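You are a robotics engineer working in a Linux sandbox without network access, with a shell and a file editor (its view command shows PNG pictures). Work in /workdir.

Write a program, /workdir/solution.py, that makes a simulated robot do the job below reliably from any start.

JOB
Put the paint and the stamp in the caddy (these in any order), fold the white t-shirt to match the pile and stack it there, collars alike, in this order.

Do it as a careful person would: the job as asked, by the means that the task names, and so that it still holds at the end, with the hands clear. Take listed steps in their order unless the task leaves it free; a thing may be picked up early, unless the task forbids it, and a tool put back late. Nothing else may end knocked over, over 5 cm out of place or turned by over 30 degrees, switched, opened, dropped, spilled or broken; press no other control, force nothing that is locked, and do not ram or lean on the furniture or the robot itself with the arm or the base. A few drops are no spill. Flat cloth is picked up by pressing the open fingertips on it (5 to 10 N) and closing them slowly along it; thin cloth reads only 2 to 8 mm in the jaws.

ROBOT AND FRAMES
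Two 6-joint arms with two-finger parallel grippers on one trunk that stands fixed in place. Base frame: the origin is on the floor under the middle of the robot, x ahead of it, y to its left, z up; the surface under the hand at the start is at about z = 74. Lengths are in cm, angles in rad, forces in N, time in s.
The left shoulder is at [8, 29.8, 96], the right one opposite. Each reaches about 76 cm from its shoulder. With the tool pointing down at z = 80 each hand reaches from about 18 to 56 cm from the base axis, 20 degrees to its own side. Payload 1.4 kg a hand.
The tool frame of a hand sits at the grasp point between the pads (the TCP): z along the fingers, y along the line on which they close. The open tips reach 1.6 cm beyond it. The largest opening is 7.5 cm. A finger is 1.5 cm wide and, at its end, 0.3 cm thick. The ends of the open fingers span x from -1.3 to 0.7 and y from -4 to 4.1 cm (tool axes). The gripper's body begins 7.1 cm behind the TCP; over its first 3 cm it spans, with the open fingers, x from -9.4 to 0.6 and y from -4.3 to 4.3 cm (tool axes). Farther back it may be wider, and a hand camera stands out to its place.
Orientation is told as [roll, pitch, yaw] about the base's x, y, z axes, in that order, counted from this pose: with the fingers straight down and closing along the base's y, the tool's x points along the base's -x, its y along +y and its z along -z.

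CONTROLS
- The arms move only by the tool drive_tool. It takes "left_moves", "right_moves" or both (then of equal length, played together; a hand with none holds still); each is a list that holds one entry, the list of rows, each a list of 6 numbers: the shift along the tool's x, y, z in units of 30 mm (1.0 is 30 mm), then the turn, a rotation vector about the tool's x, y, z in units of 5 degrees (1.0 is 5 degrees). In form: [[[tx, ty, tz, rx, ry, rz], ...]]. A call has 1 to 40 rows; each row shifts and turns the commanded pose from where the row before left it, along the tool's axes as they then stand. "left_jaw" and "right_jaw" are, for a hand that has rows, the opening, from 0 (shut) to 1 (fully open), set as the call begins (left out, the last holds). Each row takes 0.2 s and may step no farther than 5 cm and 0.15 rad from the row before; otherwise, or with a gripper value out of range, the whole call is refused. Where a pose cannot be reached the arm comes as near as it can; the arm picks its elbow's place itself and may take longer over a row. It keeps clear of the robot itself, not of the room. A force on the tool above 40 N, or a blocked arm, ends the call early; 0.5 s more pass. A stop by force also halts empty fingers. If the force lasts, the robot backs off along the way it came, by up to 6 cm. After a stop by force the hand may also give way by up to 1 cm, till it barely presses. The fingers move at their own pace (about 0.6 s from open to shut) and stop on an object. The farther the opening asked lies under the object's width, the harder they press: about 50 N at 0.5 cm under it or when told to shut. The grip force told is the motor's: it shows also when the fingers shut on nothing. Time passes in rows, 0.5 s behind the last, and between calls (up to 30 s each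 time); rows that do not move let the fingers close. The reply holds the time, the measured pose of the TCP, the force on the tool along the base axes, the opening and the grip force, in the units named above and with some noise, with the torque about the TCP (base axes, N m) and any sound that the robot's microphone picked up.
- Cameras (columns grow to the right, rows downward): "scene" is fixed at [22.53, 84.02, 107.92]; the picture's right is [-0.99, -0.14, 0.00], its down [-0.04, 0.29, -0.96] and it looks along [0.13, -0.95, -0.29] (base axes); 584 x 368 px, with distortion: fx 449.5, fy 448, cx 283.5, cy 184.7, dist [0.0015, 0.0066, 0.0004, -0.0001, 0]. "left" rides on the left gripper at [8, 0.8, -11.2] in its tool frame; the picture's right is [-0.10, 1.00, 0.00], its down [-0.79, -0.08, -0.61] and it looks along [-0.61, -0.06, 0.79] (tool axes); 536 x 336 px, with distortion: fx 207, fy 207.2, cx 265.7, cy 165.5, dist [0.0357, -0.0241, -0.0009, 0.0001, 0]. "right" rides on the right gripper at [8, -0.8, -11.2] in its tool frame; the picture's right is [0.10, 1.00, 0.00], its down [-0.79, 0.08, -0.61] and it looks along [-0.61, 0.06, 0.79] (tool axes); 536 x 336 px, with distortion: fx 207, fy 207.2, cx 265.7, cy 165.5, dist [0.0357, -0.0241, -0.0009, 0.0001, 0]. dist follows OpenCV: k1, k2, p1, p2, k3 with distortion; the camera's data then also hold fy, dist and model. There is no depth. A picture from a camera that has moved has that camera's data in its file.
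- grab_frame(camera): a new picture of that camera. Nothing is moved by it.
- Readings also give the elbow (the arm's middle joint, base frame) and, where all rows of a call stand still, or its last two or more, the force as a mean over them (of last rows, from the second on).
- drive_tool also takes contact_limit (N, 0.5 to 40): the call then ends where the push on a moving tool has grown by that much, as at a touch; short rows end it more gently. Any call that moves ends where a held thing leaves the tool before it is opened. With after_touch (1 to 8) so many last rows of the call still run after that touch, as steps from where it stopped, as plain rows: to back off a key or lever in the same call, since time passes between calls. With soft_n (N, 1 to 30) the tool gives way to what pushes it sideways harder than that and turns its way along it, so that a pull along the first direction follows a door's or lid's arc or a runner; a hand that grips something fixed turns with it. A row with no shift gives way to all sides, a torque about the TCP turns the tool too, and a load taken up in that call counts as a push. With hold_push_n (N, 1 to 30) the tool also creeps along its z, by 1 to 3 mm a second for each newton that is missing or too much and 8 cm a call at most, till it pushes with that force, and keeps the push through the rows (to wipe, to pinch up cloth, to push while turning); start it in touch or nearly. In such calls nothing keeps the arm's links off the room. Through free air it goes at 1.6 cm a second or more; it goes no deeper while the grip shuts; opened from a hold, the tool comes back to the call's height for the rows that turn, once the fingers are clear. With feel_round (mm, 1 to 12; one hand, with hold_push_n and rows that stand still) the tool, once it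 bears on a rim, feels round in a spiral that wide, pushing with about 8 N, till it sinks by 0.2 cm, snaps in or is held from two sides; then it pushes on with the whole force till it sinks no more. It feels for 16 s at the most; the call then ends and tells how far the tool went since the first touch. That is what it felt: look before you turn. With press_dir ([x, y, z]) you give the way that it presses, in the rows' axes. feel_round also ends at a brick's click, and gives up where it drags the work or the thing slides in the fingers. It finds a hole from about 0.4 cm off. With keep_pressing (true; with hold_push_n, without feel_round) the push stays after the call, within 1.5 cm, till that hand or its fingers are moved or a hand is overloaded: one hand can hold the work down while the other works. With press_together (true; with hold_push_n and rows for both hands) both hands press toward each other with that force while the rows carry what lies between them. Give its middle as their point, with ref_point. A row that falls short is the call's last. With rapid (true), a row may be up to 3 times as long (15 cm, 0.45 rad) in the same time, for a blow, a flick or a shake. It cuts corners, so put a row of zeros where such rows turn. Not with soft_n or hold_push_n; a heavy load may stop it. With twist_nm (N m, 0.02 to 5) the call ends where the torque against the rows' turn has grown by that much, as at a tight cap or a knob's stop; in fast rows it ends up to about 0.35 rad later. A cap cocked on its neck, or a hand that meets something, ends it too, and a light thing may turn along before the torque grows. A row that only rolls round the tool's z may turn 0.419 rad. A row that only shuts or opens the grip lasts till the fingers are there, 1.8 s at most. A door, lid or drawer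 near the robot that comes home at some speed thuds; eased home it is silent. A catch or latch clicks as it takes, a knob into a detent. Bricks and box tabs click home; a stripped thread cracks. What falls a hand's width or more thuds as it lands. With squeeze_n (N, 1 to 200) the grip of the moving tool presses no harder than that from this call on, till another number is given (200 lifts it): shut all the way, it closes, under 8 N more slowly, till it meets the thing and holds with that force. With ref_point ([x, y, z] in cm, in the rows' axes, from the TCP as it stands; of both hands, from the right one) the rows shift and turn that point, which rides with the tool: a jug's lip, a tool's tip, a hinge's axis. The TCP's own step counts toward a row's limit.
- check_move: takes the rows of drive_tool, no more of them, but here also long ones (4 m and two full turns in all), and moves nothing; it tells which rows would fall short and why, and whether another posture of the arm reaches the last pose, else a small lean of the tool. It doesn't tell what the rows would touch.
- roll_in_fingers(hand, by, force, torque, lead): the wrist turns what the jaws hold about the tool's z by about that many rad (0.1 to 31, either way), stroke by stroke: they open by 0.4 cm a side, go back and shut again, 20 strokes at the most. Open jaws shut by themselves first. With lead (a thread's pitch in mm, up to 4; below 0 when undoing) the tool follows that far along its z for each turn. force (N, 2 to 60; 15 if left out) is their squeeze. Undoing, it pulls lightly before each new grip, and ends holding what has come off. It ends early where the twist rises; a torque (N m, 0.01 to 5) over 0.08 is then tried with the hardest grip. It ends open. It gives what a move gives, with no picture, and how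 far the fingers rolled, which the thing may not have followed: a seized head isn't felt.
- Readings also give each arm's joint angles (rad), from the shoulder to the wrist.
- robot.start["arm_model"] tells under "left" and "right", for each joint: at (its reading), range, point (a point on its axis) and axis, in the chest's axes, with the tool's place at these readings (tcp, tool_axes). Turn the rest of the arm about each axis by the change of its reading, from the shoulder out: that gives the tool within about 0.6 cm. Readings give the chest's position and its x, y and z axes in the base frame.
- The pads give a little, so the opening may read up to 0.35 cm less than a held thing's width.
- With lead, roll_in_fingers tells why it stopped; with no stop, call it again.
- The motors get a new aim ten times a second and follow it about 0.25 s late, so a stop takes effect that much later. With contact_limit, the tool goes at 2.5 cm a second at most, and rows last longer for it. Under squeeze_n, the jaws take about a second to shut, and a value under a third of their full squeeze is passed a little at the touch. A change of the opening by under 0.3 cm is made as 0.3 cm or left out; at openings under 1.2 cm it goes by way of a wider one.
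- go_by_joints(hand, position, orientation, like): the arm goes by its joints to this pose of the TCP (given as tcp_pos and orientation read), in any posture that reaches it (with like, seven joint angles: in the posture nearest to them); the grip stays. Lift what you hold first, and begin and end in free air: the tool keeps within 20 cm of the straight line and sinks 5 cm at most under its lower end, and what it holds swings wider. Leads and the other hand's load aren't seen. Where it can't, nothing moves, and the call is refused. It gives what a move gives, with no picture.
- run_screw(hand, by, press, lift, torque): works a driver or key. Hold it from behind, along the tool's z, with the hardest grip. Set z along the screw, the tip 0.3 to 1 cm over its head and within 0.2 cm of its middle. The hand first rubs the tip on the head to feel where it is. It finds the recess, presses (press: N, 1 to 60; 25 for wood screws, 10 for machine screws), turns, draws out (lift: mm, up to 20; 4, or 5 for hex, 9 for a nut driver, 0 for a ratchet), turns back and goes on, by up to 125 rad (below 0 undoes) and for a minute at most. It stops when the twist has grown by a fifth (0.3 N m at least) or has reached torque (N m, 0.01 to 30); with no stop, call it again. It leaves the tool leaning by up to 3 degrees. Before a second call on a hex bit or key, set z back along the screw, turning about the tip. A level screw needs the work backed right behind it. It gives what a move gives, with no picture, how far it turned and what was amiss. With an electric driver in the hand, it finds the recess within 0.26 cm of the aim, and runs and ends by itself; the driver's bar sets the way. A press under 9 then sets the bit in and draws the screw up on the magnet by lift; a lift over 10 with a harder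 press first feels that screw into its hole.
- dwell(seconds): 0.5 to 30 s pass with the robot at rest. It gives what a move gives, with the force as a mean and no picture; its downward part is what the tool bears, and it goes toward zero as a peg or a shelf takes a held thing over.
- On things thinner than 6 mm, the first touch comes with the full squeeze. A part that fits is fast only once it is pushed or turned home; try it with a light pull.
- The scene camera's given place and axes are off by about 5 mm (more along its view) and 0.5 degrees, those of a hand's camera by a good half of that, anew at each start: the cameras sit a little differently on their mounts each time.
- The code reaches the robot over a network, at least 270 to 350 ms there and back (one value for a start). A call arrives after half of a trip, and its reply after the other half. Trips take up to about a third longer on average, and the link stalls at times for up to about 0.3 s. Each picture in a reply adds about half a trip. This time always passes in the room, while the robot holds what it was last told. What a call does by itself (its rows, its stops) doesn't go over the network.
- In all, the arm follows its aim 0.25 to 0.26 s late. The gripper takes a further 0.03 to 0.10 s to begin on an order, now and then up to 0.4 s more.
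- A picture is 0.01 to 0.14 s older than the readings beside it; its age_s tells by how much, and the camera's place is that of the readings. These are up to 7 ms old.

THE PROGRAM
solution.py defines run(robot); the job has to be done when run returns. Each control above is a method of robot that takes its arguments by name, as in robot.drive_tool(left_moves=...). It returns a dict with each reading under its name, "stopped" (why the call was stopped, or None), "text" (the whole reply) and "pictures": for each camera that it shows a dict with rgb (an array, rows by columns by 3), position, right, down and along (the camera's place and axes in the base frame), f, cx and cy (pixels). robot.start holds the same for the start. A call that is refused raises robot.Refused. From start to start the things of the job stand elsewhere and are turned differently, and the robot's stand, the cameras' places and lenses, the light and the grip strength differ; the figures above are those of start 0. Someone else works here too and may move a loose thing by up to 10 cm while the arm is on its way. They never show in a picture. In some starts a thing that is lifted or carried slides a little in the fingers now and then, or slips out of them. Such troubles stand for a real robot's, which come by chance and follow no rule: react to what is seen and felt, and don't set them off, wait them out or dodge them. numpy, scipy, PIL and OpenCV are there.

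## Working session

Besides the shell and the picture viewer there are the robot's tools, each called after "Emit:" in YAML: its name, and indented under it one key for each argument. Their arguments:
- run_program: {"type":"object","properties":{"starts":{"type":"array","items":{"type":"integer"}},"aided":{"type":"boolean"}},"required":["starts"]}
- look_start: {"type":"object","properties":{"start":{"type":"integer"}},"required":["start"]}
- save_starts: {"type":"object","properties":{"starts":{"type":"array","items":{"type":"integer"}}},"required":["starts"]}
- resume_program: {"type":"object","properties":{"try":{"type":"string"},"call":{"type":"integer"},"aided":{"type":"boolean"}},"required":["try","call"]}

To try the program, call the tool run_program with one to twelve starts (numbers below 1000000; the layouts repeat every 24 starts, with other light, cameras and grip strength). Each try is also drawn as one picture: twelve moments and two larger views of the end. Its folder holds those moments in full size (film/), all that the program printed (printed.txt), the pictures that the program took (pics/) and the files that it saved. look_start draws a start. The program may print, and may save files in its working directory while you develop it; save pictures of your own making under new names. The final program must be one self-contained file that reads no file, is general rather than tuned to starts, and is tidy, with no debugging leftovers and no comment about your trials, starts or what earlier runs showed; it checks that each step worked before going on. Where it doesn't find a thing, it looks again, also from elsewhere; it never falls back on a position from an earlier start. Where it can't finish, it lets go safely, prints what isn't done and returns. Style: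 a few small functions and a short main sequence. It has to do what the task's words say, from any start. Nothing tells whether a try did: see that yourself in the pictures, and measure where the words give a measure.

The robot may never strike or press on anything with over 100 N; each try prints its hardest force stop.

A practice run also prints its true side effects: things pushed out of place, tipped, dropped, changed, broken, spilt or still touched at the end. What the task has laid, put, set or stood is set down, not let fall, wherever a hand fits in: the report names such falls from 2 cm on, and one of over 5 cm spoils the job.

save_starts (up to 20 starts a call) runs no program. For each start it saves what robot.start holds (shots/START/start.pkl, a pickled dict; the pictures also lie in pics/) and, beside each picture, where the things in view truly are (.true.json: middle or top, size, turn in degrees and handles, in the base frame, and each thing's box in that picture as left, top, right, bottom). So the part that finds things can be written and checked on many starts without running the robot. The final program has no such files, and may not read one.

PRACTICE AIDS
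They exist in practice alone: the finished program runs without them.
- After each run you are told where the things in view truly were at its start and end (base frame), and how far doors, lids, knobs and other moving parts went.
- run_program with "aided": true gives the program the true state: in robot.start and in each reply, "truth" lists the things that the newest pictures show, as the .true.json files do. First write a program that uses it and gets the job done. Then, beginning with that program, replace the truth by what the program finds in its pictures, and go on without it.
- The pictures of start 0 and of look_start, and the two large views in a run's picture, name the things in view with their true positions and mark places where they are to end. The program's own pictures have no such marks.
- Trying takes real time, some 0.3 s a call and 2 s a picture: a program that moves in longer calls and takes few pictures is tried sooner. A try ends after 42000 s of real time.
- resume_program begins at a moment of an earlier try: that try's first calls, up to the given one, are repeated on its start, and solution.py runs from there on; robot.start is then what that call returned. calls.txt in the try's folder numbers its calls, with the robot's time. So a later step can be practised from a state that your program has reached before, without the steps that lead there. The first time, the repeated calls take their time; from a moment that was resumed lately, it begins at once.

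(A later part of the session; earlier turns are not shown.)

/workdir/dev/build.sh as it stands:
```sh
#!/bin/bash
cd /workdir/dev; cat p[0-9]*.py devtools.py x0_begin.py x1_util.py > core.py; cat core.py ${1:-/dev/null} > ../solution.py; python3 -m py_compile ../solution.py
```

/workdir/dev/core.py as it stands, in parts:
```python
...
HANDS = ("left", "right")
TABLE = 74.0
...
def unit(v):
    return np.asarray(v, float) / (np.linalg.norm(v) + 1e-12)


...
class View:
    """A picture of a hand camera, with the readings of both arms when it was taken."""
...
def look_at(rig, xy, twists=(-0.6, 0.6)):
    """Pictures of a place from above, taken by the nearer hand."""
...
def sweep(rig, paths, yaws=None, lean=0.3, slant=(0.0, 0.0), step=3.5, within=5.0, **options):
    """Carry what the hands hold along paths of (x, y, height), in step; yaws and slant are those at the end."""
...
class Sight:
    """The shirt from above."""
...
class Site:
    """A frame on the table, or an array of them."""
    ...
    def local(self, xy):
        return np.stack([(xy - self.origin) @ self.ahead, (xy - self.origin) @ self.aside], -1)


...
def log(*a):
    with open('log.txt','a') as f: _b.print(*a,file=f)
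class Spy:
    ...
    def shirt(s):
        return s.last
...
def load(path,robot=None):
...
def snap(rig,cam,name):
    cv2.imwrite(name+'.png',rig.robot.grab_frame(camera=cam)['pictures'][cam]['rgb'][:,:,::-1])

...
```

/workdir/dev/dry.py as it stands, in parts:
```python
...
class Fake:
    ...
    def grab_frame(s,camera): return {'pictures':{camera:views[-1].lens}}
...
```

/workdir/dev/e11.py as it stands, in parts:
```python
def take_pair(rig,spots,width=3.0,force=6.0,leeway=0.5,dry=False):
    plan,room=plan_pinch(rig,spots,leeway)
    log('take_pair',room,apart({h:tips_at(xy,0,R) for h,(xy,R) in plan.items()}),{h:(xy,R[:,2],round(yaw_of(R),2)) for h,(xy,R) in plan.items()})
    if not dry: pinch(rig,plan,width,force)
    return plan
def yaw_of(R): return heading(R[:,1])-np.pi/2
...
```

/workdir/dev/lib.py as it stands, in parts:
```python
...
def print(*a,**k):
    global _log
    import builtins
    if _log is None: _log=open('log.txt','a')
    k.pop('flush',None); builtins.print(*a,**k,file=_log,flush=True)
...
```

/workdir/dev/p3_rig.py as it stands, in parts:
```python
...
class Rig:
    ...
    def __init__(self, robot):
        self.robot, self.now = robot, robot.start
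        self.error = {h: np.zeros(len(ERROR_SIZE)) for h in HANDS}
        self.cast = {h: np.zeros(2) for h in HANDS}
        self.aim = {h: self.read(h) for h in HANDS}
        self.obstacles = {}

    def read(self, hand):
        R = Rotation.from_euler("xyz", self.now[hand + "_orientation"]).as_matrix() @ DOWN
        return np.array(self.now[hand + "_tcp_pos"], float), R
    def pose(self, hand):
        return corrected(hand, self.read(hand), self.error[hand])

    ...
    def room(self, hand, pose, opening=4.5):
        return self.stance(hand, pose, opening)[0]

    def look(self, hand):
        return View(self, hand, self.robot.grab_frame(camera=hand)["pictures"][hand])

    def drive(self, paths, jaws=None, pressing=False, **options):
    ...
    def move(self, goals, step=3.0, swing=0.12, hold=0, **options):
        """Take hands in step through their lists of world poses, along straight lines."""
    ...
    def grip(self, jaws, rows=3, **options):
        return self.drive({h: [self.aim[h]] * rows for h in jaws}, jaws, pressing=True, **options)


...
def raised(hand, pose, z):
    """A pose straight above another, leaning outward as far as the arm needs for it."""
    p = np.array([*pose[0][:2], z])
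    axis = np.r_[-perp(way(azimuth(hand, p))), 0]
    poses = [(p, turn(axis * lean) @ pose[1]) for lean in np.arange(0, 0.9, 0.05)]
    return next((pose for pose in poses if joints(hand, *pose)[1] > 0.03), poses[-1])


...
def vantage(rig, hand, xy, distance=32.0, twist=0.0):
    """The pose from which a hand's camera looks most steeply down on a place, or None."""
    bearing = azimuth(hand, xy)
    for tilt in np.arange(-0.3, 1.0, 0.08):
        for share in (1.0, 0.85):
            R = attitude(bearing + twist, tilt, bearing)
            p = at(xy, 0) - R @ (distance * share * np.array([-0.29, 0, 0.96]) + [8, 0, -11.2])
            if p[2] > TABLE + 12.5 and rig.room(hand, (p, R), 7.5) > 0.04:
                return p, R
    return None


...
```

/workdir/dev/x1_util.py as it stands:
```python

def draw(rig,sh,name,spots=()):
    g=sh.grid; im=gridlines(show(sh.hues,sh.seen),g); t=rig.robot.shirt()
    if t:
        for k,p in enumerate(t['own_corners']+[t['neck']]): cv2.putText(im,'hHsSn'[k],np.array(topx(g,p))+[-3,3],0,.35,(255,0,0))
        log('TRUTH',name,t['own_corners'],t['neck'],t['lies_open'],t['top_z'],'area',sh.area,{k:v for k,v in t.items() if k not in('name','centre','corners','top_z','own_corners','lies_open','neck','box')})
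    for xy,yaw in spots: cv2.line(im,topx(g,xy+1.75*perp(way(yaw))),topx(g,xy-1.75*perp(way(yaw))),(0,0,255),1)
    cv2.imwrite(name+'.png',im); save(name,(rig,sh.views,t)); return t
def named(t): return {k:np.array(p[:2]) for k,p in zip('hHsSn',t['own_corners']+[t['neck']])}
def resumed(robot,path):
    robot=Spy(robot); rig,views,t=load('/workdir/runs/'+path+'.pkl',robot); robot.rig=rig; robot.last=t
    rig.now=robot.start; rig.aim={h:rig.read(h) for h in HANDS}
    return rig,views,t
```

```bash
cd /workdir/dev; ls ../runs/026_start232; cat crop.py lay.py dry.py sheet.py; cat e10.py; grep -v "   stop" ../runs/026_start232/log.txt | cut -c1-220 | tail -45
```

```text
calls.txt
f16.pkl
f16.png
f39.pkl
f39.png
film
film.png
log.txt
pics
printed.txt
s22.png
s24.png
s26.png
s28.png
s6.png
solution.py
v
#!/usr/bin/env python3
"""crop.py cols scale half files: crop top views round the white cloth"""
import sys,cv2,numpy as np,os
from scipy import ndimage
cols,sc,half=int(sys.argv[1]),float(sys.argv[2]),int(float(sys.argv[3])*4)
T=[]
for f in sys.argv[4:]:
    im=cv2.imread(f)
    if im is None: continue
    b,g,r=im.astype(int).transpose(2,0,1); m=(abs(r-g)<22)&(abs(b-g)<22)&(g>110); m=ndimage.binary_opening(m,iterations=3); l,n=ndimage.label(m); c=(168,168)
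    if n:
        sz=[((l==k)*np.exp(-((np.indices(l.shape)-168)**2).sum(0)/2e4)).sum() for k in range(1,n+1)]; p=np.argwhere(l==1+np.argmax(sz)); c=(p.min(0)+p.max(0))//2
    P=cv2.copyMakeBorder(im,half,half,half,half,0)[c[0]:c[0]+2*half,c[1]:c[1]+2*half]
    P=cv2.resize(P,None,fx=sc,fy=sc,interpolation=cv2.INTER_CUBIC if sc>1 else cv2.INTER_AREA)
    cv2.putText(P,f.split('/')[-2].split('start')[-1]+' '+os.path.basename(f)[:-4],(4,14),0,0.5,(0,255,255),1); T.append(P)
while len(T)%cols: T.append(T[0]*0)
cv2.imwrite('/workdir/dev/v.png',np.vstack([np.hstack(T[i:i+cols]) for i in range(0,len(T),cols)]))
import json,glob,numpy as np,cv2,pickle
S=3.0
def px(p): return (int((70-p[1])*S),int((90-p[0])*S))
tiles=[];ALL={}
for s in range(24):
    T={}
    for f in glob.glob(f'/workdir/shots/{s}/pics/*.true.json'):
        for t in json.load(open(f))['things']:
            if 'centre' in t: T[t['name']+(str(int(t['centre'][2]>76)) if 'yellow' in t['name'] else '')]=t
    ALL[s]=T
    im=np.full((int(100*S),int(155*S),3),255,'u1')
    for b in((6,30),(6,-30)):
        cv2.circle(im,px(b),int(52*S),(200,200,200),1);cv2.circle(im,px(b),int(65*S),(150,150,150),1)
    cv2.rectangle(im,px((16,43.5)),px((-10,-43.5)),(60,60,60),-1)
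    for n,t in T.items():
        if 'white' in n:
            cv2.polylines(im,[np.array([px(c) for c in t['corners']])],True,(0,0,0),1); cv2.line(im,px(t['centre']),px(t['neck']),(0,0,0),1); continue
        a=np.radians(t['yaw']);R=np.array([[np.cos(a),-np.sin(a)],[np.sin(a),np.cos(a)]])
        c=np.array(t['centre'][:2]);h=np.array(t['size'][:2])/2
        col={'p':(0,0,255),'s':(0,100,160),'c':(160,130,0),'f':(0,200,220)}[n[0]]
        cv2.fillPoly(im,[np.array([px(c+R@(h*k)) for k in([1,1],[1,-1],[-1,-1],[-1,1])])],col)
        if n[0]=='f': cv2.circle(im,px(c+R@[0,9]),4,(0,0,0),1)
    for x in range(20,90,10):
        for y in range(-70,70,10): cv2.circle(im,px((x,y)),0,(0,0,0),-1)
    cv2.putText(im,str(s),(5,20),0,.7,(0,0,255),2); cv2.rectangle(im,(0,0),(im.shape[1]-1,im.shape[0]-1),(0,0,0))
    tiles.append(im)
pickle.dump(ALL,open('layouts.pkl','wb'))
cv2.imwrite('v.png',np.vstack([np.hstack(tiles[i:i+4]) for i in range(0,24,4)]))
"""dry run of solution.py on a fake robot that follows its commands; usage: dry.py pkl"""
import sys,os,numpy as np
os.makedirs('/tmp/dry_start0',exist_ok=True); os.chdir('/tmp/dry_start0'); open('log.txt','w')
sys.path.insert(0,'/workdir'); import solution as S
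from scipy.spatial.transform import Rotation
rig,views,t=S.load('/workdir/runs/'+sys.argv[1]+'.pkl')
class Fake:
    Refused=RuntimeError
    def __init__(s): s.start=dict(rig.now); s.now=dict(rig.now)
    def grab_frame(s,camera): return {'pictures':{camera:views[-1].lens}}
    def drive_tool(s,**k):
        n=dict(s.now); n['text']=''; n['stopped']=None
        for h in S.HANDS:
            if h+'_moves' in k:
                p=np.array(n[h+'_tcp_pos'],float); R=Rotation.from_euler('xyz',n[h+'_orientation']).as_matrix()@S.DOWN
                for r in k[h+'_moves'][0]:
                    r=np.array(r); assert np.linalg.norm(r[:3])*3<=5 and np.linalg.norm(r[3:])*np.radians(5)<=.15,r
                    p=p+R@r[:3]*3; R=R@Rotation.from_rotvec(r[3:]*5,degrees=True).as_matrix()
                    if S.joints(h,p,R)[1]<-0.01: n['text']='OUT OF RANGE'
                p[2]=max(p[2],75.6)
                n[h+'_tcp_pos']=list(p); n[h+'_orientation']=list(Rotation.from_matrix(R@S.DOWN).as_euler('xyz'))
            if h+'_jaw' in k: n[h+'_opening']=max(0.3,7.5*k[h+'_jaw'])
        s.now=n; return n
try: S.run(Fake())
finally: print(open('log.txt').read())
#!/usr/bin/env python3
"""sheet.py rundir : top views in a row, snaps below"""
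import sys,os,re,glob,cv2,numpy as np,subprocess
d=sys.argv[1]; key=lambda f:int(re.findall(r'(\d+)\.png',f)[0])
lo,hi=(int(sys.argv[2]),int(sys.argv[3])) if len(sys.argv)>2 else (0,9999)
F=[f for f in sorted(glob.glob(d+'/[fo][0-9]*.png'),key=key) if lo<=key(f)<=hi]; S=[f for f in sorted(glob.glob(d+'/s[0-9]*.png'),key=key) if lo<=key(f)<=hi]
rows=[]
if F:
    subprocess.run(['python3','/workdir/dev/crop.py','4','2.0','25']+F); rows.append(cv2.imread('/workdir/dev/v.png'))
def cut(im): return im[20:270,50:400] if im.shape[1]==584 else im[:300,58:478]
T=[cv2.resize(cut(cv2.imread(f)),(400,286),interpolation=cv2.INTER_CUBIC) for f in S]
for t,f in zip(T,S): cv2.putText(t,os.path.basename(f)[:-4],(4,14),0,.5,(0,255,255))
while len(T)%4: T.append(T[0]*0)
rows+=[np.hstack(T[i:i+4]) for i in range(0,len(T),4)]
cv2.imwrite('/workdir/dev/v.png',np.vstack(rows))

def slabs(rig,xy):
    v=look_at(rig,xy,(0.0,)); T=sorted([t for t in rig.robot.truth if 'yellow' in t['name']],key=lambda t:t['centre'][2])
    log('SLABS',[(t['centre'],t['yaw'],t['tilt']) for t in T]); save(f'p{rig.robot.n}',(rig,v,T))
    t=T[0]; return Site(t['centre'][:2],np.radians(t['yaw']+90))
def run(robot):
    robot=Spy(robot); rig=Rig(robot); robot.rig=rig; V=variant()%6
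    views,left=survey(rig); rig.table=Table(views); pile=find(views,PILE,rig.table); save('survey',(rig,views))
    P=slabs(rig,pile.xy); h='right'
    if V==0:   # press on top and drag right
        R=attitude(P.angle); xy=P(-2,-3)
        rig.travel({h:tips_at(xy,8,R)},jaws={h:7.5})
        T=lambda u,f:pressed(h,rig.as_read(h,tips_at(xy+u*P.aside,4.2,R)),f)
        rig.drive({h:[T(0,0),T(0,3),T(0,6)]+[T(-u,6) for u in np.linspace(0,12,10)]},pressing=True)
        rig.move({h:[tips_at(xy-12*P.aside,10,R)]})
    else:
        # pushes on the right face toward the left, flat side ahead
        off,slant,tilt={1:(0,0,0.2),2:(6.5,0,0.2),3:(-6.5,0,0.0),4:(0,0.45,0.2),5:(0,0,-0.1)}[V]
        R=attitude(P.angle-np.pi/2,-tilt); xy=P(off-9.5*np.tan(slant),-9.5); d=way(P.angle+np.pi/2-slant)
        log('room',rig.room(h,tips_at(xy-3*d,1,R),7.5))
        rig.travel({h:tips_at(xy-4*P.aside,8,R)},jaws={h:7.5})
        rig.move({h:[tips_at(xy-4*P.aside,0.8,R)]}); rig.settle({h:tips_at(xy-4*P.aside,0.8,R)})
        rig.move({h:[tips_at(xy-1*P.aside+u*d,0.8,R) for u in(0,10)]},step=1.5)
        snap(rig,'right',f's{rig.robot.n}')
        rig.move({h:[tips_at(xy+6*d,z,R) for z in(1,9)]})
    P=slabs(rig,P.origin)
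    # a push away from the robot with the slanting side ahead
    R=attitude(P.angle,[0.75,0.5,0.3][V%3]); xy=P(-11.5,0); d=P.ahead
    log('room',rig.room(h,tips_at(xy-5*d,1,R),7.5))
    if rig.room(h,tips_at(xy-5*d,1,R),7.5)>0:
        rig.travel({h:tips_at(xy-5*d,9,R)},jaws={h:7.5})
        rig.move({h:[tips_at(xy-5*d,0.8,R)]}); rig.settle({h:tips_at(xy-5*d,0.8,R)})
        rig.move({h:[tips_at(xy+7*d,0.8,R)]},step=1.5)
        snap(rig,'right',f's{rig.robot.n}')
        rig.move({h:[tips_at(xy+3*d,z,R) for z in(1,9)]})
        P=slabs(rig,P.origin)
frame [63.31 -2.23] -3.1237990742312607
-4.993926692641064 37.49389361467104 15.749983461014988
take_pair 0.36373468202834525 14.120034419104304 {'left': (array([47.31, 11.69]), array([ 0.  , -0.24, -0.97]), -1.55), 'right': (array([ 47.81, -16.73]), array([-0.  ,  0.24, -0.97]), -4.69)}
#1 t=390.5 w=5 take_pair/pinch/travel | l [47.2  12.67 80.05] F[-0.4, -0.1, 1.2] o3.6 g0.0 | r [ 47.98 -17.31  79.85] F[-0.1, -0.1, 1.0] o3.58 g0.0
#2 t=391.6 w=7 take_pair/pinch/move | l [47.2  12.69 78.26] F[0.1, -0.3, 1.0] o3.6 g0.1 | r [ 47.85 -17.35  78.11] F[1.5, 0.8, 1.5] o3.58 g0.1
#3 t=393.5 w=20 take_pair/pinch | l [47.16 12.47 76.16] F[0.0, 0.7, 8.6] o3.6 g0.0 | r [ 47.8  -17.3   75.95] F[0.7, -0.1, 8.1] o3.58 g0.2
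#4 t=399.3 w=76 take_pair/pinch/grip | l [46.88 12.53 76.13] F[-1.2, 0.4, 8.3] o0.32 g42.1 | r [ 47.68 -17.41  75.91] F[-1.6, -0.5, 7.5] o0.39 g21.5
#5 t=401.1 w=93 take_pair/pinch/move | l [46.86 12.42 77.64] F[4.6, -1.7, -1.6] o0.32 g42.0 | r [ 47.5  -17.51  77.5 ] F[0.1, -0.6, -1.2] o0.39 g21.6
#6 t=404.6 w=118 sweep/move | l [ 30.18  12.37 100.26] F[0.8, 0.7, -2.0] o0.32 g41.5 | r [ 30.93 -18.14 100.32] F[0.9, 0.8, 0.1] o0.39 g20.9
HUNG [[32.7, 10.4, 76.3], [36.2, -19.6, 78.7], [32.1, -20.0, 86.5], [34.1, 15.5, 86.6]]
#8 t=409.3 w=156 sweep/move | l [53.91 12.7  77.14] F[-8.3, 2.8, 1.5] o0.32 g41.9 | r [ 54.58 -17.53  76.98] F[-8.9, -3.3, 1.2] o0.39 g21.8
#9 t=411.0 w=173 let_go/grip | l [53.85 12.62 77.17] F[-3.5, 1.2, 0.3] o2.42 g0.1 | r [ 54.75 -17.48  76.93] F[-2.1, -1.1, 0.7] o2.38 g0.1
#10 t=412.6 w=182 let_go/move | l [53.61 12.78 84.68] F[-7.3, 3.0, -1.5] o2.42 g0.1 | r [ 54.62 -17.55  84.29] F[0.3, 0.1, -0.8] o2.38 g0.0
#11 t=416.2 w=185 see_shirt/travel | l [ 29.93  34.11 100.18] F[4.0, -0.6, 1.2] o2.42 g0.1 | r [41.68 -4.12 92.14] F[-0.1, 0.3, -1.0] o7.47 g0.1
#13 t=420.1 w=189 see_shirt/travel | l [44.09 15.05 97.2 ] F[-3.0, 1.2, -1.6] o7.48 g0.1 | r [ 25.79 -43.68  99.98] F[2.2, -3.0, 1.1] o7.47 g0.2
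#15 t=424.0 w=193 see_shirt/travel | l [30.   34.18 99.99] F[3.5, 0.5, 1.8] o7.48 g0.0 | r [ 40.9  -19.83  92.62] F[3.2, 1.0, 0.2] o7.47 g0.1
TRUTH f16 [[34.2, 11.4, 75.2], [37.1, -18.6, 74.6], [43.1, -19.5, 74.1], [47.4, 15.8, 74.1]] [35.3, -2.6, 74.7] 0.5 77.2 area 752.0 {}
take_pair 0.10728527416401283 4.99102926682298 {'left': (array([ 54.56, -10.87]), array([ 0.23, -0.71, -0.67]), -1.25), 'right': (array([ 35.76, -11.41]), array([-0.01,  0.35, -0.94]), -4.69)}
#17 t=428.9 w=198 zigzag/take_pair/pinch/travel | l [54.27 -9.49 79.53] F[0.6, -0.8, 1.5] o5.47 g0.2 | r [ 35.89 -12.07  79.62] F[-0.9, -0.5, 0.6] o5.47 g0.1
#18 t=429.9 w=201 zigzag/take_pair/pinch/move | l [54.24 -9.5  77.95] F[3.5, -3.3, 0.3] o5.47 g0.1 | r [ 35.81 -12.13  77.86] F[0.0, -0.4, 1.0] o5.47 g0.1
#19 t=431.7 w=217 zigzag/take_pair/pinch | l [54.09 -9.97 76.05] F[-3.2, 3.3, 7.2] o5.47 g0.1 | r [ 35.82 -12.25  76.04] F[-1.0, -0.3, 10.8] o5.44 g0.0
#20 t=433.8 w=239 zigzag/take_pair/pinch/grip | l [ 53.49 -10.59  75.98] F[-3.5, 3.0, 6.9] o0.45 g52.4 | r [ 37.3  -11.87  76.12] F[0.9, -0.5, 5.7] o0.36 g51.8
#21 t=435.8 w=259 zigzag/take_pair/pinch/move | l [52.9  -9.93 76.92] F[5.9, -5.1, -2.0] o0.43 g52.1 | r [ 36.7  -12.2   78.02] F[0.5, -0.6, -1.2] o0.36 g52.2
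#22 t=439.9 w=300 zigzag/sweep/move | l [ 51.81  -2.71 109.  ] F[0.6, -2.5, 3.8] o0.43 g51.7 | r [ 35.28  -5.2  109.82] F[5.8, 1.0, 1.3] o0.33 g52.0
HUNG [[34.0, -2.7, 88.4], [35.1, -5.3, 102.6], [42.9, -8.9, 96.1], [45.9, 1.8, 79.1]]
#24 t=443.8 w=342 zigzag/sweep/move | l [52.39  6.96 94.33] F[0.2, -2.2, 1.1] o0.43 g51.7 | r [35.36  4.42 94.53] F[4.2, 1.9, 0.8] o0.33 g51.7
HUNG [[36.6, 3.6, 74.2], [34.9, 4.4, 87.2], [42.7, 1.2, 80.3], [47.4, 4.2, 74.1]]
#26 t=446.8 w=375 zigzag/sweep/move | l [52.53 -3.09 82.29] F[-8.1, 3.0, 0.4] o0.43 g51.9 | r [35.62 -5.   83.49] F[2.2, 1.6, 0.0] o0.32 g52.0
HUNG [[36.6, 3.6, 74.2], [34.7, -6.3, 76.8], [42.4, -4.4, 74.1], [47.4, 4.2, 74.1]]
#28 t=449.0 w=404 zigzag/sweep/move | l [ 53.07 -10.63  77.31] F[-10.5, 7.9, 2.6] o0.43 g52.6 | r [ 35.97 -11.92  78.29] F[3.1, 1.4, 1.1] o0.33 g51.7
#30 t=451.2 w=434 zigzag/let_go/grip | l [ 53.03 -10.9   77.61] F[5.0, -5.1, -0.5] o2.62 g0.2 | r [ 35.01 -12.45  77.58] F[1.6, 0.6, 0.8] o2.62 g0.1 left hand out of reach, approached as far as the arm can: row 1 (row 1:
#31 t=452.6 w=448 zigzag/let_go/move | l [ 54.09 -10.22  84.18] F[5.3, -5.0, -0.7] o2.62 g0.0 | r [ 34.41 -12.78  84.78] F[0.1, -1.4, -2.3] o2.62 g0.0
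#32 t=458.3 w=453 zigzag/see_shirt/travel | l [ 30.85  34.26 100.05] F[1.3, 0.1, 1.4] o2.62 g0.1 | r [42.39 -3.91 91.52] F[-6.2, -3.9, -1.5] o7.5 g0.0
#34 t=460.3 w=455 zigzag/see_shirt/travel | l [30.35 34.38 99.98] F[0.9, 0.5, 0.7] o2.62 g0.0 | r [ 38.24 -10.16  91.2 ] F[2.5, 2.1, 0.6] o7.5 g0.2
#36 t=462.7 w=458 zigzag/see_shirt/travel | l [ 30.03  34.3  100.06] F[1.8, 0.4, 1.3] o2.62 g0.1 | r [ 49.48 -11.77  94.96] F[-0.7, 0.4, -0.9] o7.5 g0.0
#38 t=466.7 w=463 zigzag/see_shirt/travel | l [43.16 10.88 92.24] F[-3.0, 2.1, -0.5] o7.5 g0.0 | r [ 26.02 -43.8  100.03] F[2.4, -1.9, 1.0] o7.5 g0.0
TRUTH f39 [[36.3, 3.4, 74.2], [35.2, -10.2, 74.1], [42.5, -5.6, 74.1], [47.4, 4.2, 74.1]] [36.0, -3.6, 74.7] 0.33 78.5 area 456.75 {}
```

```bash
cd /workdir/dev; python3 sheet.py ../runs/026_start232; cp v.png v1.png; python3 lay.py; cp v.png v2.png
```

```text
(no output)
```

View /workdir/dev/v1.png

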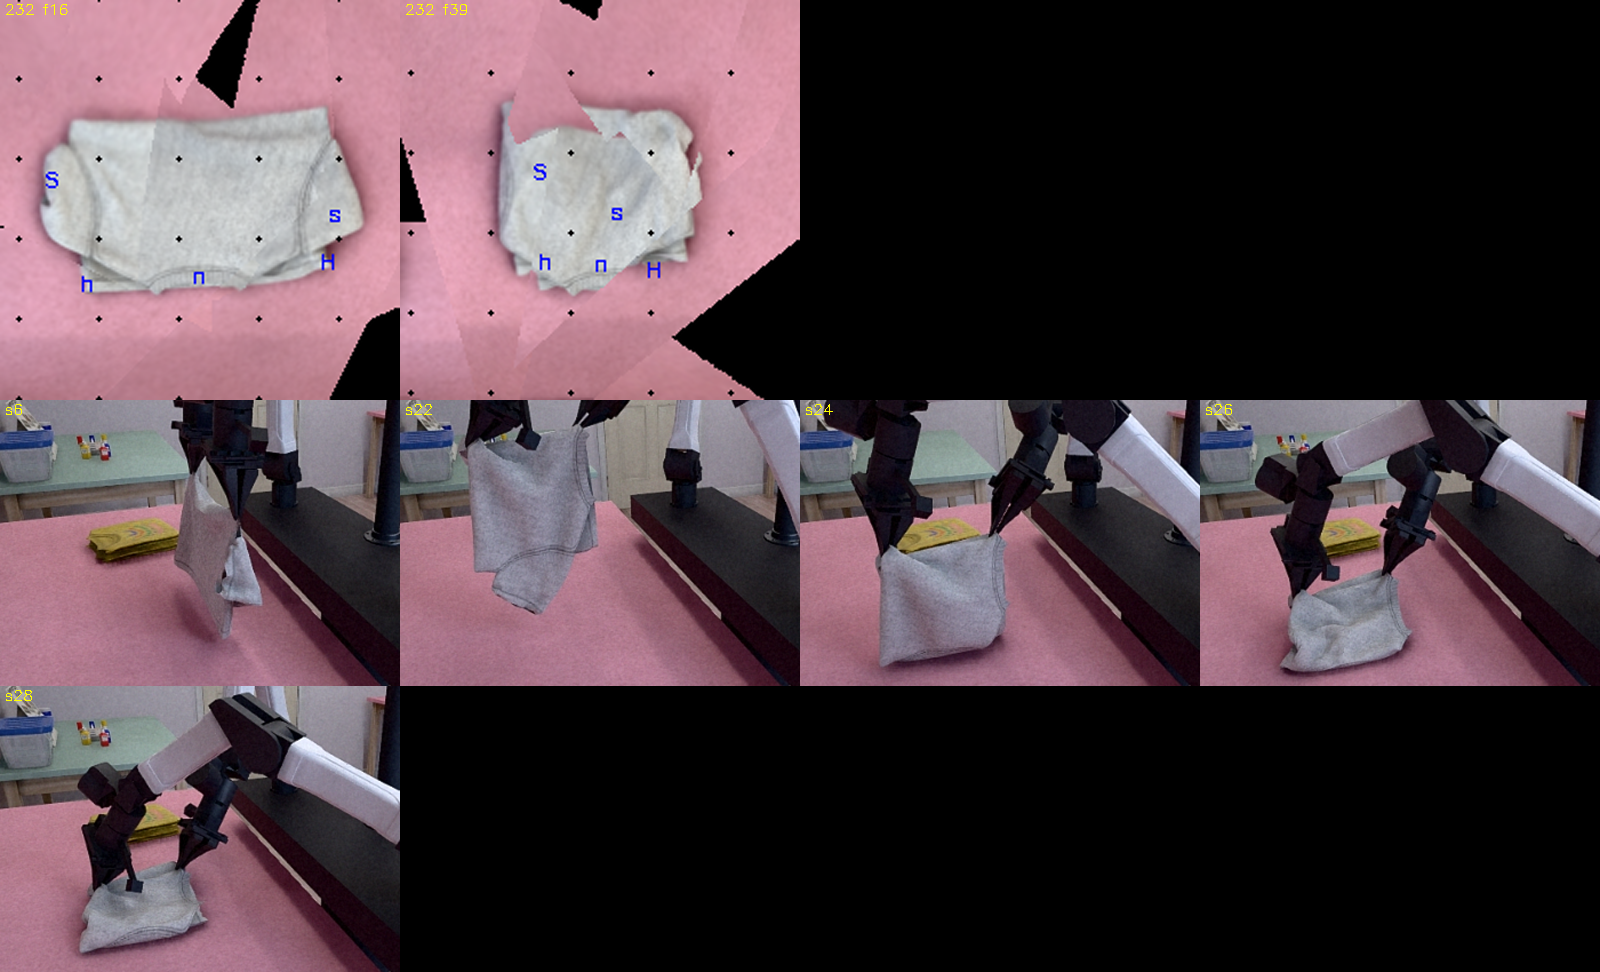

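View /workdir/dev/v2.png

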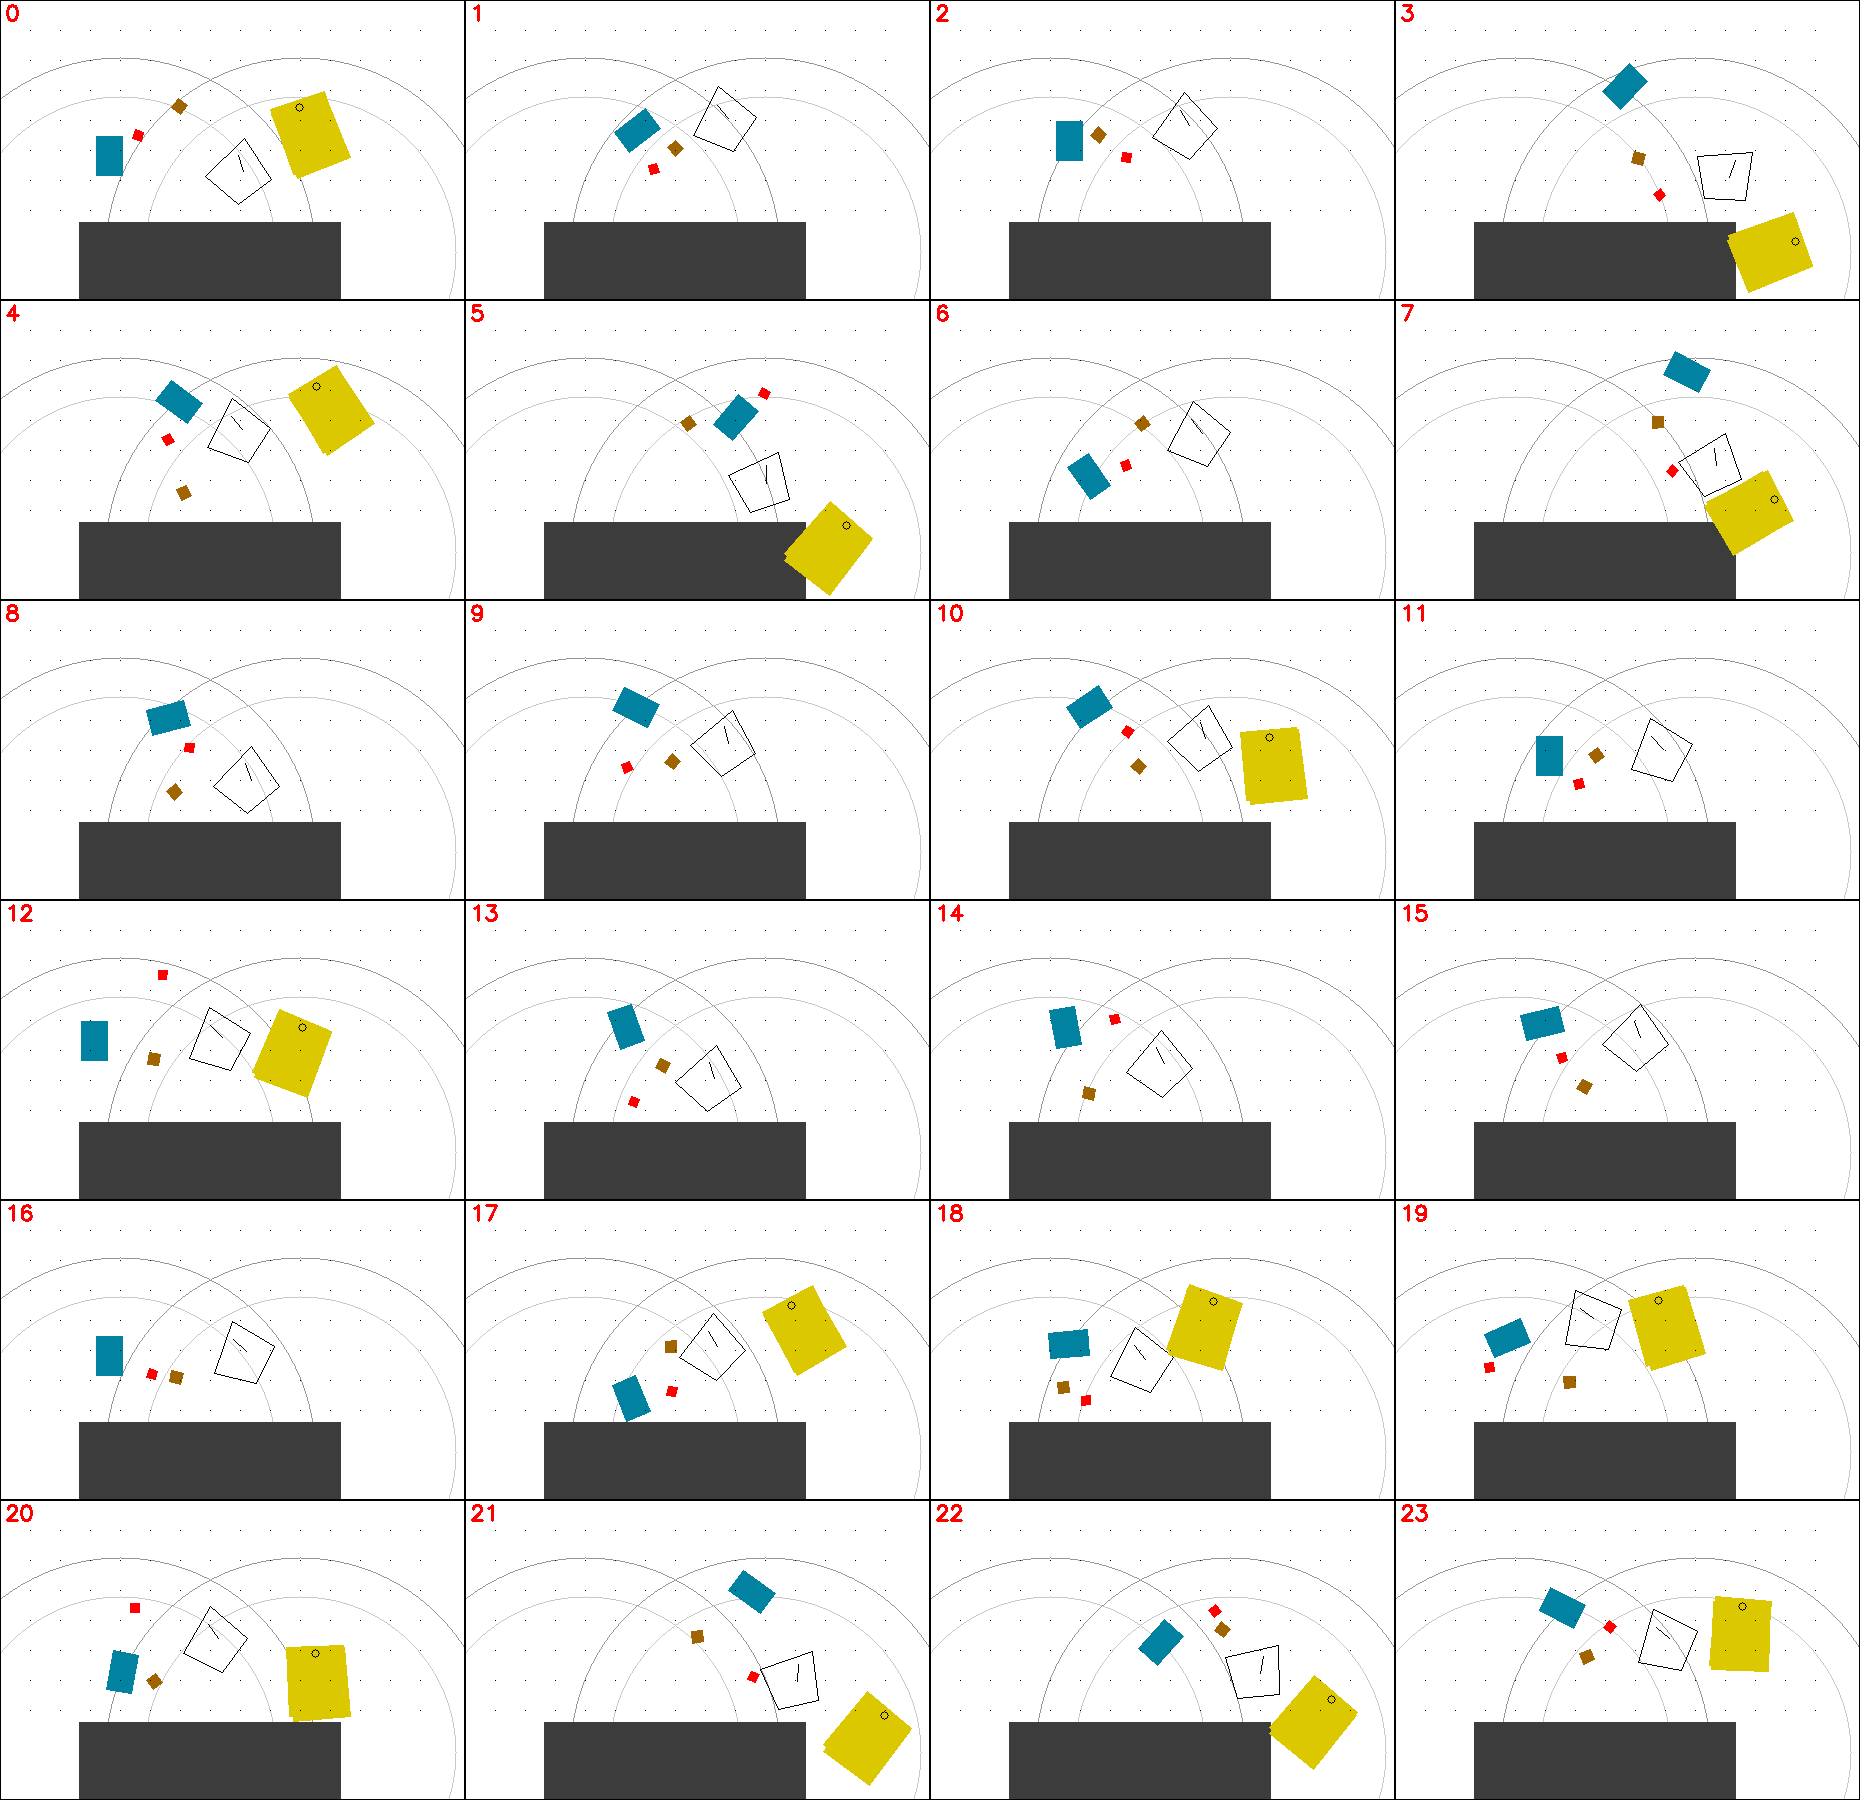

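```bash
cd /workdir/dev; python3 - <<'E'
s=open('p3_rig.py').read()
s=s.replace('''        self.obstacles = {}

    def read''','''        self.obstacles = {}
        self.mounts = {h: View(self, h, robot.start["pictures"][h]).mount[0] for h in HANDS}

    def read''')
s=s.replace('''        return View(self, hand, self.robot.grab_frame(camera=hand)["pictures"][hand])
''','''        """A picture, taken again if the arm had not yet come to rest."""
        for _ in range(3):
            view = View(self, hand, self.robot.grab_frame(camera=hand)["pictures"][hand])
            if np.linalg.norm(view.mount[0] - self.mounts[hand]) < 0.1:
                break
            self.now = self.robot.dwell(seconds=0.5)
        return view
''')
s=s.replace('''if p[2] > TABLE + 12.5 and rig.room(hand, (p, R), 7.5) > 0.04:''','''if p[2] > TABLE + 12.5 and rig.room(hand, (p, R), 7.5) > 0.09:''')
open('p3_rig.py','w').write(s)
s=open('x1_util.py').read()
s=s.replace('''    return rig,views,t''','''    if not hasattr(rig,'mounts'): rig.mounts={'left':np.array([8,.8,-11.2]),'right':np.array([8,-.8,-11.2])}
    return rig,views,t
def queue():
    import json
    q=json.load(open('/workdir/dev/queue.json'))
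    if 'dry' not in _os.getcwd(): json.dump(q[1:],open('/workdir/dev/queue.json','w'))
    log('PARAMS',q[0]); return q[0]''')
open('x1_util.py','w').write(s)
E
cat > e12.py <<'E'
def run(robot):
    rig,views,t=resumed(robot,'026_start232/f16'); Q=queue(); sg=1
    log('mounts',[(v.hand,v.mount[0]) for v in views])
    sh=Sight(rig,views,t['centre'],1.0); site=Site((45,-2.6),np.pi)
    L=site.local(sh.cells); band=L[L[:,0]<L[:,0].min()+3.5,1]; site=Site(site(0,(band.min()+band.max())/2),site.angle)
    p=Q['p']; L=site.local(sh.cells)*[1,sg]; band=L[abs(L[:,1]-p)<0.7,0]; out=sg*site.aside; log(site.origin,band.min(),band.max())
    ends=[site(band.min()+Q['inset'][0],sg*p),site(band.max()-Q['inset'][1],sg*p)]
    plan=take_pair(rig,[(e,site.angle+np.pi/2*(not Q.get('ridge'))) for e in ends],Q['w'],leeway=0.3)
    mid=(ends[0]+ends[1])/2
    P=lambda *pts:{h:[(*(xy+Q.get('pull',0.3)*unit(xy-mid)+u*out),z) for u,z in pts] for h,(xy,R) in plan.items()}
    yaws={h:yaw_of(R) for h,(xy,R) in plan.items()}
    sweep(rig,P((-6,16),(-4,34)),yaws,lean=0.1,step=4,pressing=True)
    snap(rig,'scene',f's{rig.robot.n}'); log('HUNG',rig.robot.shirt()['own_corners'])
    sweep(rig,P(*Q['path']),yaws,lean=0.1,step=2.5,pressing=True)
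    snap(rig,'scene',f's{rig.robot.n}'); log('HUNG',rig.robot.shirt()['own_corners'])
    rig.aim={h:rig.read(h) for h in HANDS} if Q.get('relax') else rig.aim
    rig.grip({h:Q.get('open',2.6) for h in HANDS},rows=1)
    rig.move({h:[raised(h,(rig.pose(h)[0]+np.r_[Q.get('wipe',0)*unit(xy-mid),0],rig.pose(h)[1]),TABLE+z) for z in(4,11)] for h,(xy,R) in plan.items()})
    snap(rig,'scene',f's{rig.robot.n}')
    vs=look_at(rig,mid-9*out,(0.0,)); cv2.imwrite(f's{rig.robot.n}.png',vs[0].lens['rgb'][:,:,::-1])
    sh=Sight(rig,vs,mid-9*out,1.5); t=draw(rig,sh,f'f{rig.robot.n}')
    r=cv2.minAreaRect(sh.cells.astype('f4')); print('RECT',np.round(r[0],1),np.round(r[1],1),round(r[2]),'fill',round(sh.area/np.prod(r[1]),2),'top',t['top_z'],t['own_corners'],t['neck'])
E
cat > queue.json <<'E'
[{"p":8.3,"inset":[0.6,1.0],"w":4.2,"path":[[-17.2,14.2],[-9.5,7],[-3,2],[0,1.0]]},
 {"p":7.0,"inset":[0.6,1.0],"w":4.2,"path":[[-15,13.5],[-8,7],[-2.5,2],[0,1.0]],"wipe":1.5}]
E
./build.sh e12.py; python3 dry.py 026_start232/f16 | grep -v "   stop" | cut -c1-200 | tail -22
```

```text
PARAMS {'p': 8.3, 'inset': [0.6, 1.0], 'w': 4.2, 'path': [[-17.2, 14.2], [-9.5, 7], [-3, 2], [0, 1.0]]}
mounts [('right', array([  8.08,  -0.85, -11.2 ])), ('left', array([  7.96,   0.84, -11.15])), ('right', array([  7.94,  -0.68, -11.16]))]
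[45.   -2.75] -10.65 10.6
Traceback (most recent call last):
  File "/workdir/dev/dry.py", line 24, in <module>
    try: S.run(Fake())
         ~~~~~^^^^^^^^
  File "/workdir/solution.py", line 1237, in run
    plan=take_pair(rig,[(e,site.angle+np.pi/2*(not Q.get('ridge'))) for e in ends],Q['w'],leeway=0.3)
         ^^^^^^^^^
NameError: name 'take_pair' is not defined
```

```bash
cd /workdir/dev; sed -i 's/x1_util.py >/x1_util.py x2_fold.py >/' build.sh; ./build.sh e12.py; sed -i 's/    def grab_frame(s,camera).*/&\n    def dwell(s,seconds): return s.now|{"text":""}/' dry.py; python3 dry.py 026_start232/f16 | grep -v "   stop" | cut -c1-200 | tail -22
```

```text
RECT [42.8 -2.6] [21.1 39.8] 3 fill 0.65 top 77.2 [[34.2, 11.4, 75.2], [37.1, -18.6, 74.6], [43.1, -19.5, 74.1], [47.4, 15.8, 74.1]] [35.3, -2.6, 74.7]
PARAMS {'p': 8.3, 'inset': [0.6, 1.0], 'w': 4.2, 'path': [[-17.2, 14.2], [-9.5, 7], [-3, 2], [0, 1.0]]}
mounts [('right', array([  8.08,  -0.85, -11.2 ])), ('left', array([  7.96,   0.84, -11.15])), ('right', array([  7.94,  -0.68, -11.16]))]
[45.   -2.75] -10.65 10.6
take_pair 0.1095134082970375 5.925865415584494 {'right': (array([ 55.05, -11.05]), array([ 0.  ,  0.46, -0.89]), 1.57), 'left': (array([ 35.4 , -11.05]), array([-0.  , -0.46, -0.89]), -1.57)}
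#1 t=424.0 w=0 take_pair/pinch/travel | l [ 35.4  -10.05  79.15] F[3.5, 0.5, 1.8] o4.2 g0.0 | r [ 55.05 -12.05  79.15] F[3.2, 1.0, 0.2] o4.2 g0.1 
#2 t=424.0 w=0 take_pair/pinch/move | l [ 35.4  -10.05  77.65] F[3.5, 0.5, 1.8] o4.2 g0.0 | r [ 55.05 -12.05  77.65] F[3.2, 1.0, 0.2] o4.2 g0.1 
#3 t=424.0 w=0 take_pair/pinch | l [34.38 -8.82 76.08] F[3.5, 0.5, 1.8] o4.2 g0.0 | r [ 53.81 -12.43  76.02] F[3.2, 1.0, 0.2] o4.2 g0.1 
#4 t=424.0 w=0 take_pair/pinch/grip | l [34.38 -8.82 76.08] F[3.5, 0.5, 1.8] o0.3 g0.0 | r [ 53.81 -12.43  76.02] F[3.2, 1.0, 0.2] o0.3 g0.1 
#5 t=424.0 w=0 take_pair/pinch/move | l [ 35.37 -10.01  80.6 ] F[3.5, 0.5, 1.8] o0.3 g0.0 | r [ 55.04 -12.06  80.7 ] F[3.2, 1.0, 0.2] o0.3 g0.1 
#6 t=424.0 w=1 sweep/move | l [ 34.23  -5.63 110.39] F[3.5, 0.5, 1.8] o0.3 g0.0 | r [ 54.32  -7.83 110.76] F[3.2, 1.0, 0.2] o0.3 g0.1 
HUNG [[34.2, 11.4, 75.2], [37.1, -18.6, 74.6], [43.1, -19.5, 74.1], [47.4, 15.8, 74.1]]
#8 t=424.0 w=1 sweep/move | l [ 34.59 -10.03  78.03] F[3.5, 0.5, 1.8] o0.3 g0.0 | r [ 55.05 -11.46  78.13] F[3.2, 1.0, 0.2] o0.3 g0.1 
HUNG [[34.2, 11.4, 75.2], [37.1, -18.6, 74.6], [43.1, -19.5, 74.1], [47.4, 15.8, 74.1]]
#10 t=424.0 w=1 grip | l [ 34.59 -10.03  78.03] F[3.5, 0.5, 1.8] o2.6 g0.0 | r [ 55.05 -11.46  78.13] F[3.2, 1.0, 0.2] o2.6 g0.1 
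#11 t=424.0 w=1 move | l [ 34.57 -10.    86.47] F[3.5, 0.5, 1.8] o2.6 g0.0 | r [ 55.04 -11.47  86.52] F[3.2, 1.0, 0.2] o2.6 g0.1 
#13 t=424.0 w=1 look_at/travel | l [ 29.59  34.16 100.86] F[3.5, 0.5, 1.8] o2.6 g0.0 | r [41.34 -4.82 93.89] F[3.2, 1.0, 0.2] o7.5 g0.1 
#15 t=424.0 w=1 look_at/_look2/look | l [ 29.59  34.16 100.86] F[3.5, 0.5, 1.8] o2.6 g0.0 | r [41.34 -4.82 93.89] F[3.2, 1.0, 0.2] o7.5 g0.1 
#17 t=424.0 w=1 look_at/_look2/look | l [ 29.59  34.16 100.86] F[3.5, 0.5, 1.8] o2.6 g0.0 | r [41.34 -4.82 93.89] F[3.2, 1.0, 0.2] o7.5 g0.1 
#19 t=424.0 w=1 look_at/_look2/look | l [ 29.59  34.16 100.86] F[3.5, 0.5, 1.8] o2.6 g0.0 | r [41.34 -4.82 93.89] F[3.2, 1.0, 0.2] o7.5 g0.1 
TRUTH f19 [[34.2, 11.4, 75.2], [37.1, -18.6, 74.6], [43.1, -19.5, 74.1], [47.4, 15.8, 74.1]] [35.3, -2.6, 74.7] 0.5 77.2 area 542.375 {}
```

Emit:
resume_program:
  try: "026_start232"
  call: 217
  aided: true

```text
start 232: the program ran to its end; ended at 451 s after 14 calls; force stops 0; side effects: none; picture: runs/027_start232/film.png
truly, at the start (base frame, cm): paint middle [31.9, 19.3, 78.7], turned -107.0 degrees; caddy top [38.0, 33.5, 74.4], turned -90.0 degrees; stamp middle [30.8, 11.3, 77.1], turned -14.0 degrees; white t-shirt middle [39.5, -12.1, 76.2], its own corners (two of the hem, then the upper outer ends) [[34.9, -15.2, 74.3], [39.8, -11.4, 74.2], [43.7, -17.7, 74.1], [33.4, -1.4, 74.1]], the middle of its top edge [43.5, -7.9, 74.2], 22% lying open; caddy middle [38.0, 33.5, 75.7], turned -90.0 degrees
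truly, at the end (base frame, cm): paint middle [41.2, 32.5, 79.1], turned -80.0 degrees; caddy top [38.0, 33.5, 74.4], turned -90.0 degrees; stamp middle [35.1, 33.8, 77.5], turned 2.0 degrees; white t-shirt middle [45.1, -4.2, 75.4], its own corners (two of the hem, then the upper outer ends) [[33.4, -0.5, 74.2], [37.4, -6.1, 74.2], [46.6, -6.4, 75.1], [44.2, -1.1, 74.1]], the middle of its top edge [35.0, -4.5, 74.6], 30% lying open; folded yellow t-shirt middle [43.8, -44.5, 75.0], turned -80.0 degrees; folded yellow t-shirt middle [42.8, -45.7, 77.1], turned -77.0 degrees; caddy middle [38.0, 33.5, 75.7], turned -90.0 degrees
RECT [48.6 -4.2] [25.4 13.7] 88 fill 0.44 top 78.6 [[33.4, -0.5, 74.2], [37.4, -6.1, 74.2], [46.6, -6.4, 75.1], [44.2, -1.1, 74.1]] [35.0, -4.5, 74.6]
```

Emit:
resume_program:
  try: "026_start232"
  call: 217
  aided: true

```text
start 232: the program ran to its end; ended at 453 s after 14 calls; force stops 0; side effects: none; picture: runs/028_start232/film.png
truly, at the start (base frame, cm): paint middle [31.9, 19.3, 78.7], turned -107.0 degrees; caddy top [38.0, 33.5, 74.4], turned -90.0 degrees; stamp middle [30.8, 11.3, 77.1], turned -14.0 degrees; white t-shirt middle [39.5, -12.1, 76.2], its own corners (two of the hem, then the upper outer ends) [[34.9, -15.2, 74.3], [39.8, -11.4, 74.2], [43.7, -17.7, 74.1], [33.4, -1.4, 74.1]], the middle of its top edge [43.5, -7.9, 74.2], 22% lying open; caddy middle [38.0, 33.5, 75.7], turned -90.0 degrees
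truly, at the end (base frame, cm): paint middle [41.2, 32.5, 79.1], turned -80.0 degrees; caddy top [38.0, 33.5, 74.4], turned -90.0 degrees; stamp middle [35.1, 33.8, 77.5], turned 2.0 degrees; white t-shirt middle [46.8, -3.3, 75.7], its own corners (two of the hem, then the upper outer ends) [[37.8, -4.1, 74.2], [41.5, -0.2, 76.9], [46.5, -5.9, 75.1], [45.0, 1.0, 74.1]], the middle of its top edge [36.2, -2.8, 74.9], 29% lying open; caddy middle [38.0, 33.5, 75.7], turned -90.0 degrees
RECT [47.5 -2.3] [20.7 26. ] 43 fill 0.72 top 79.0 [[37.8, -4.1, 74.2], [41.5, -0.2, 76.9], [46.5, -5.9, 75.1], [45.0, 1.0, 74.1]] [36.2, -2.8, 74.9]
```

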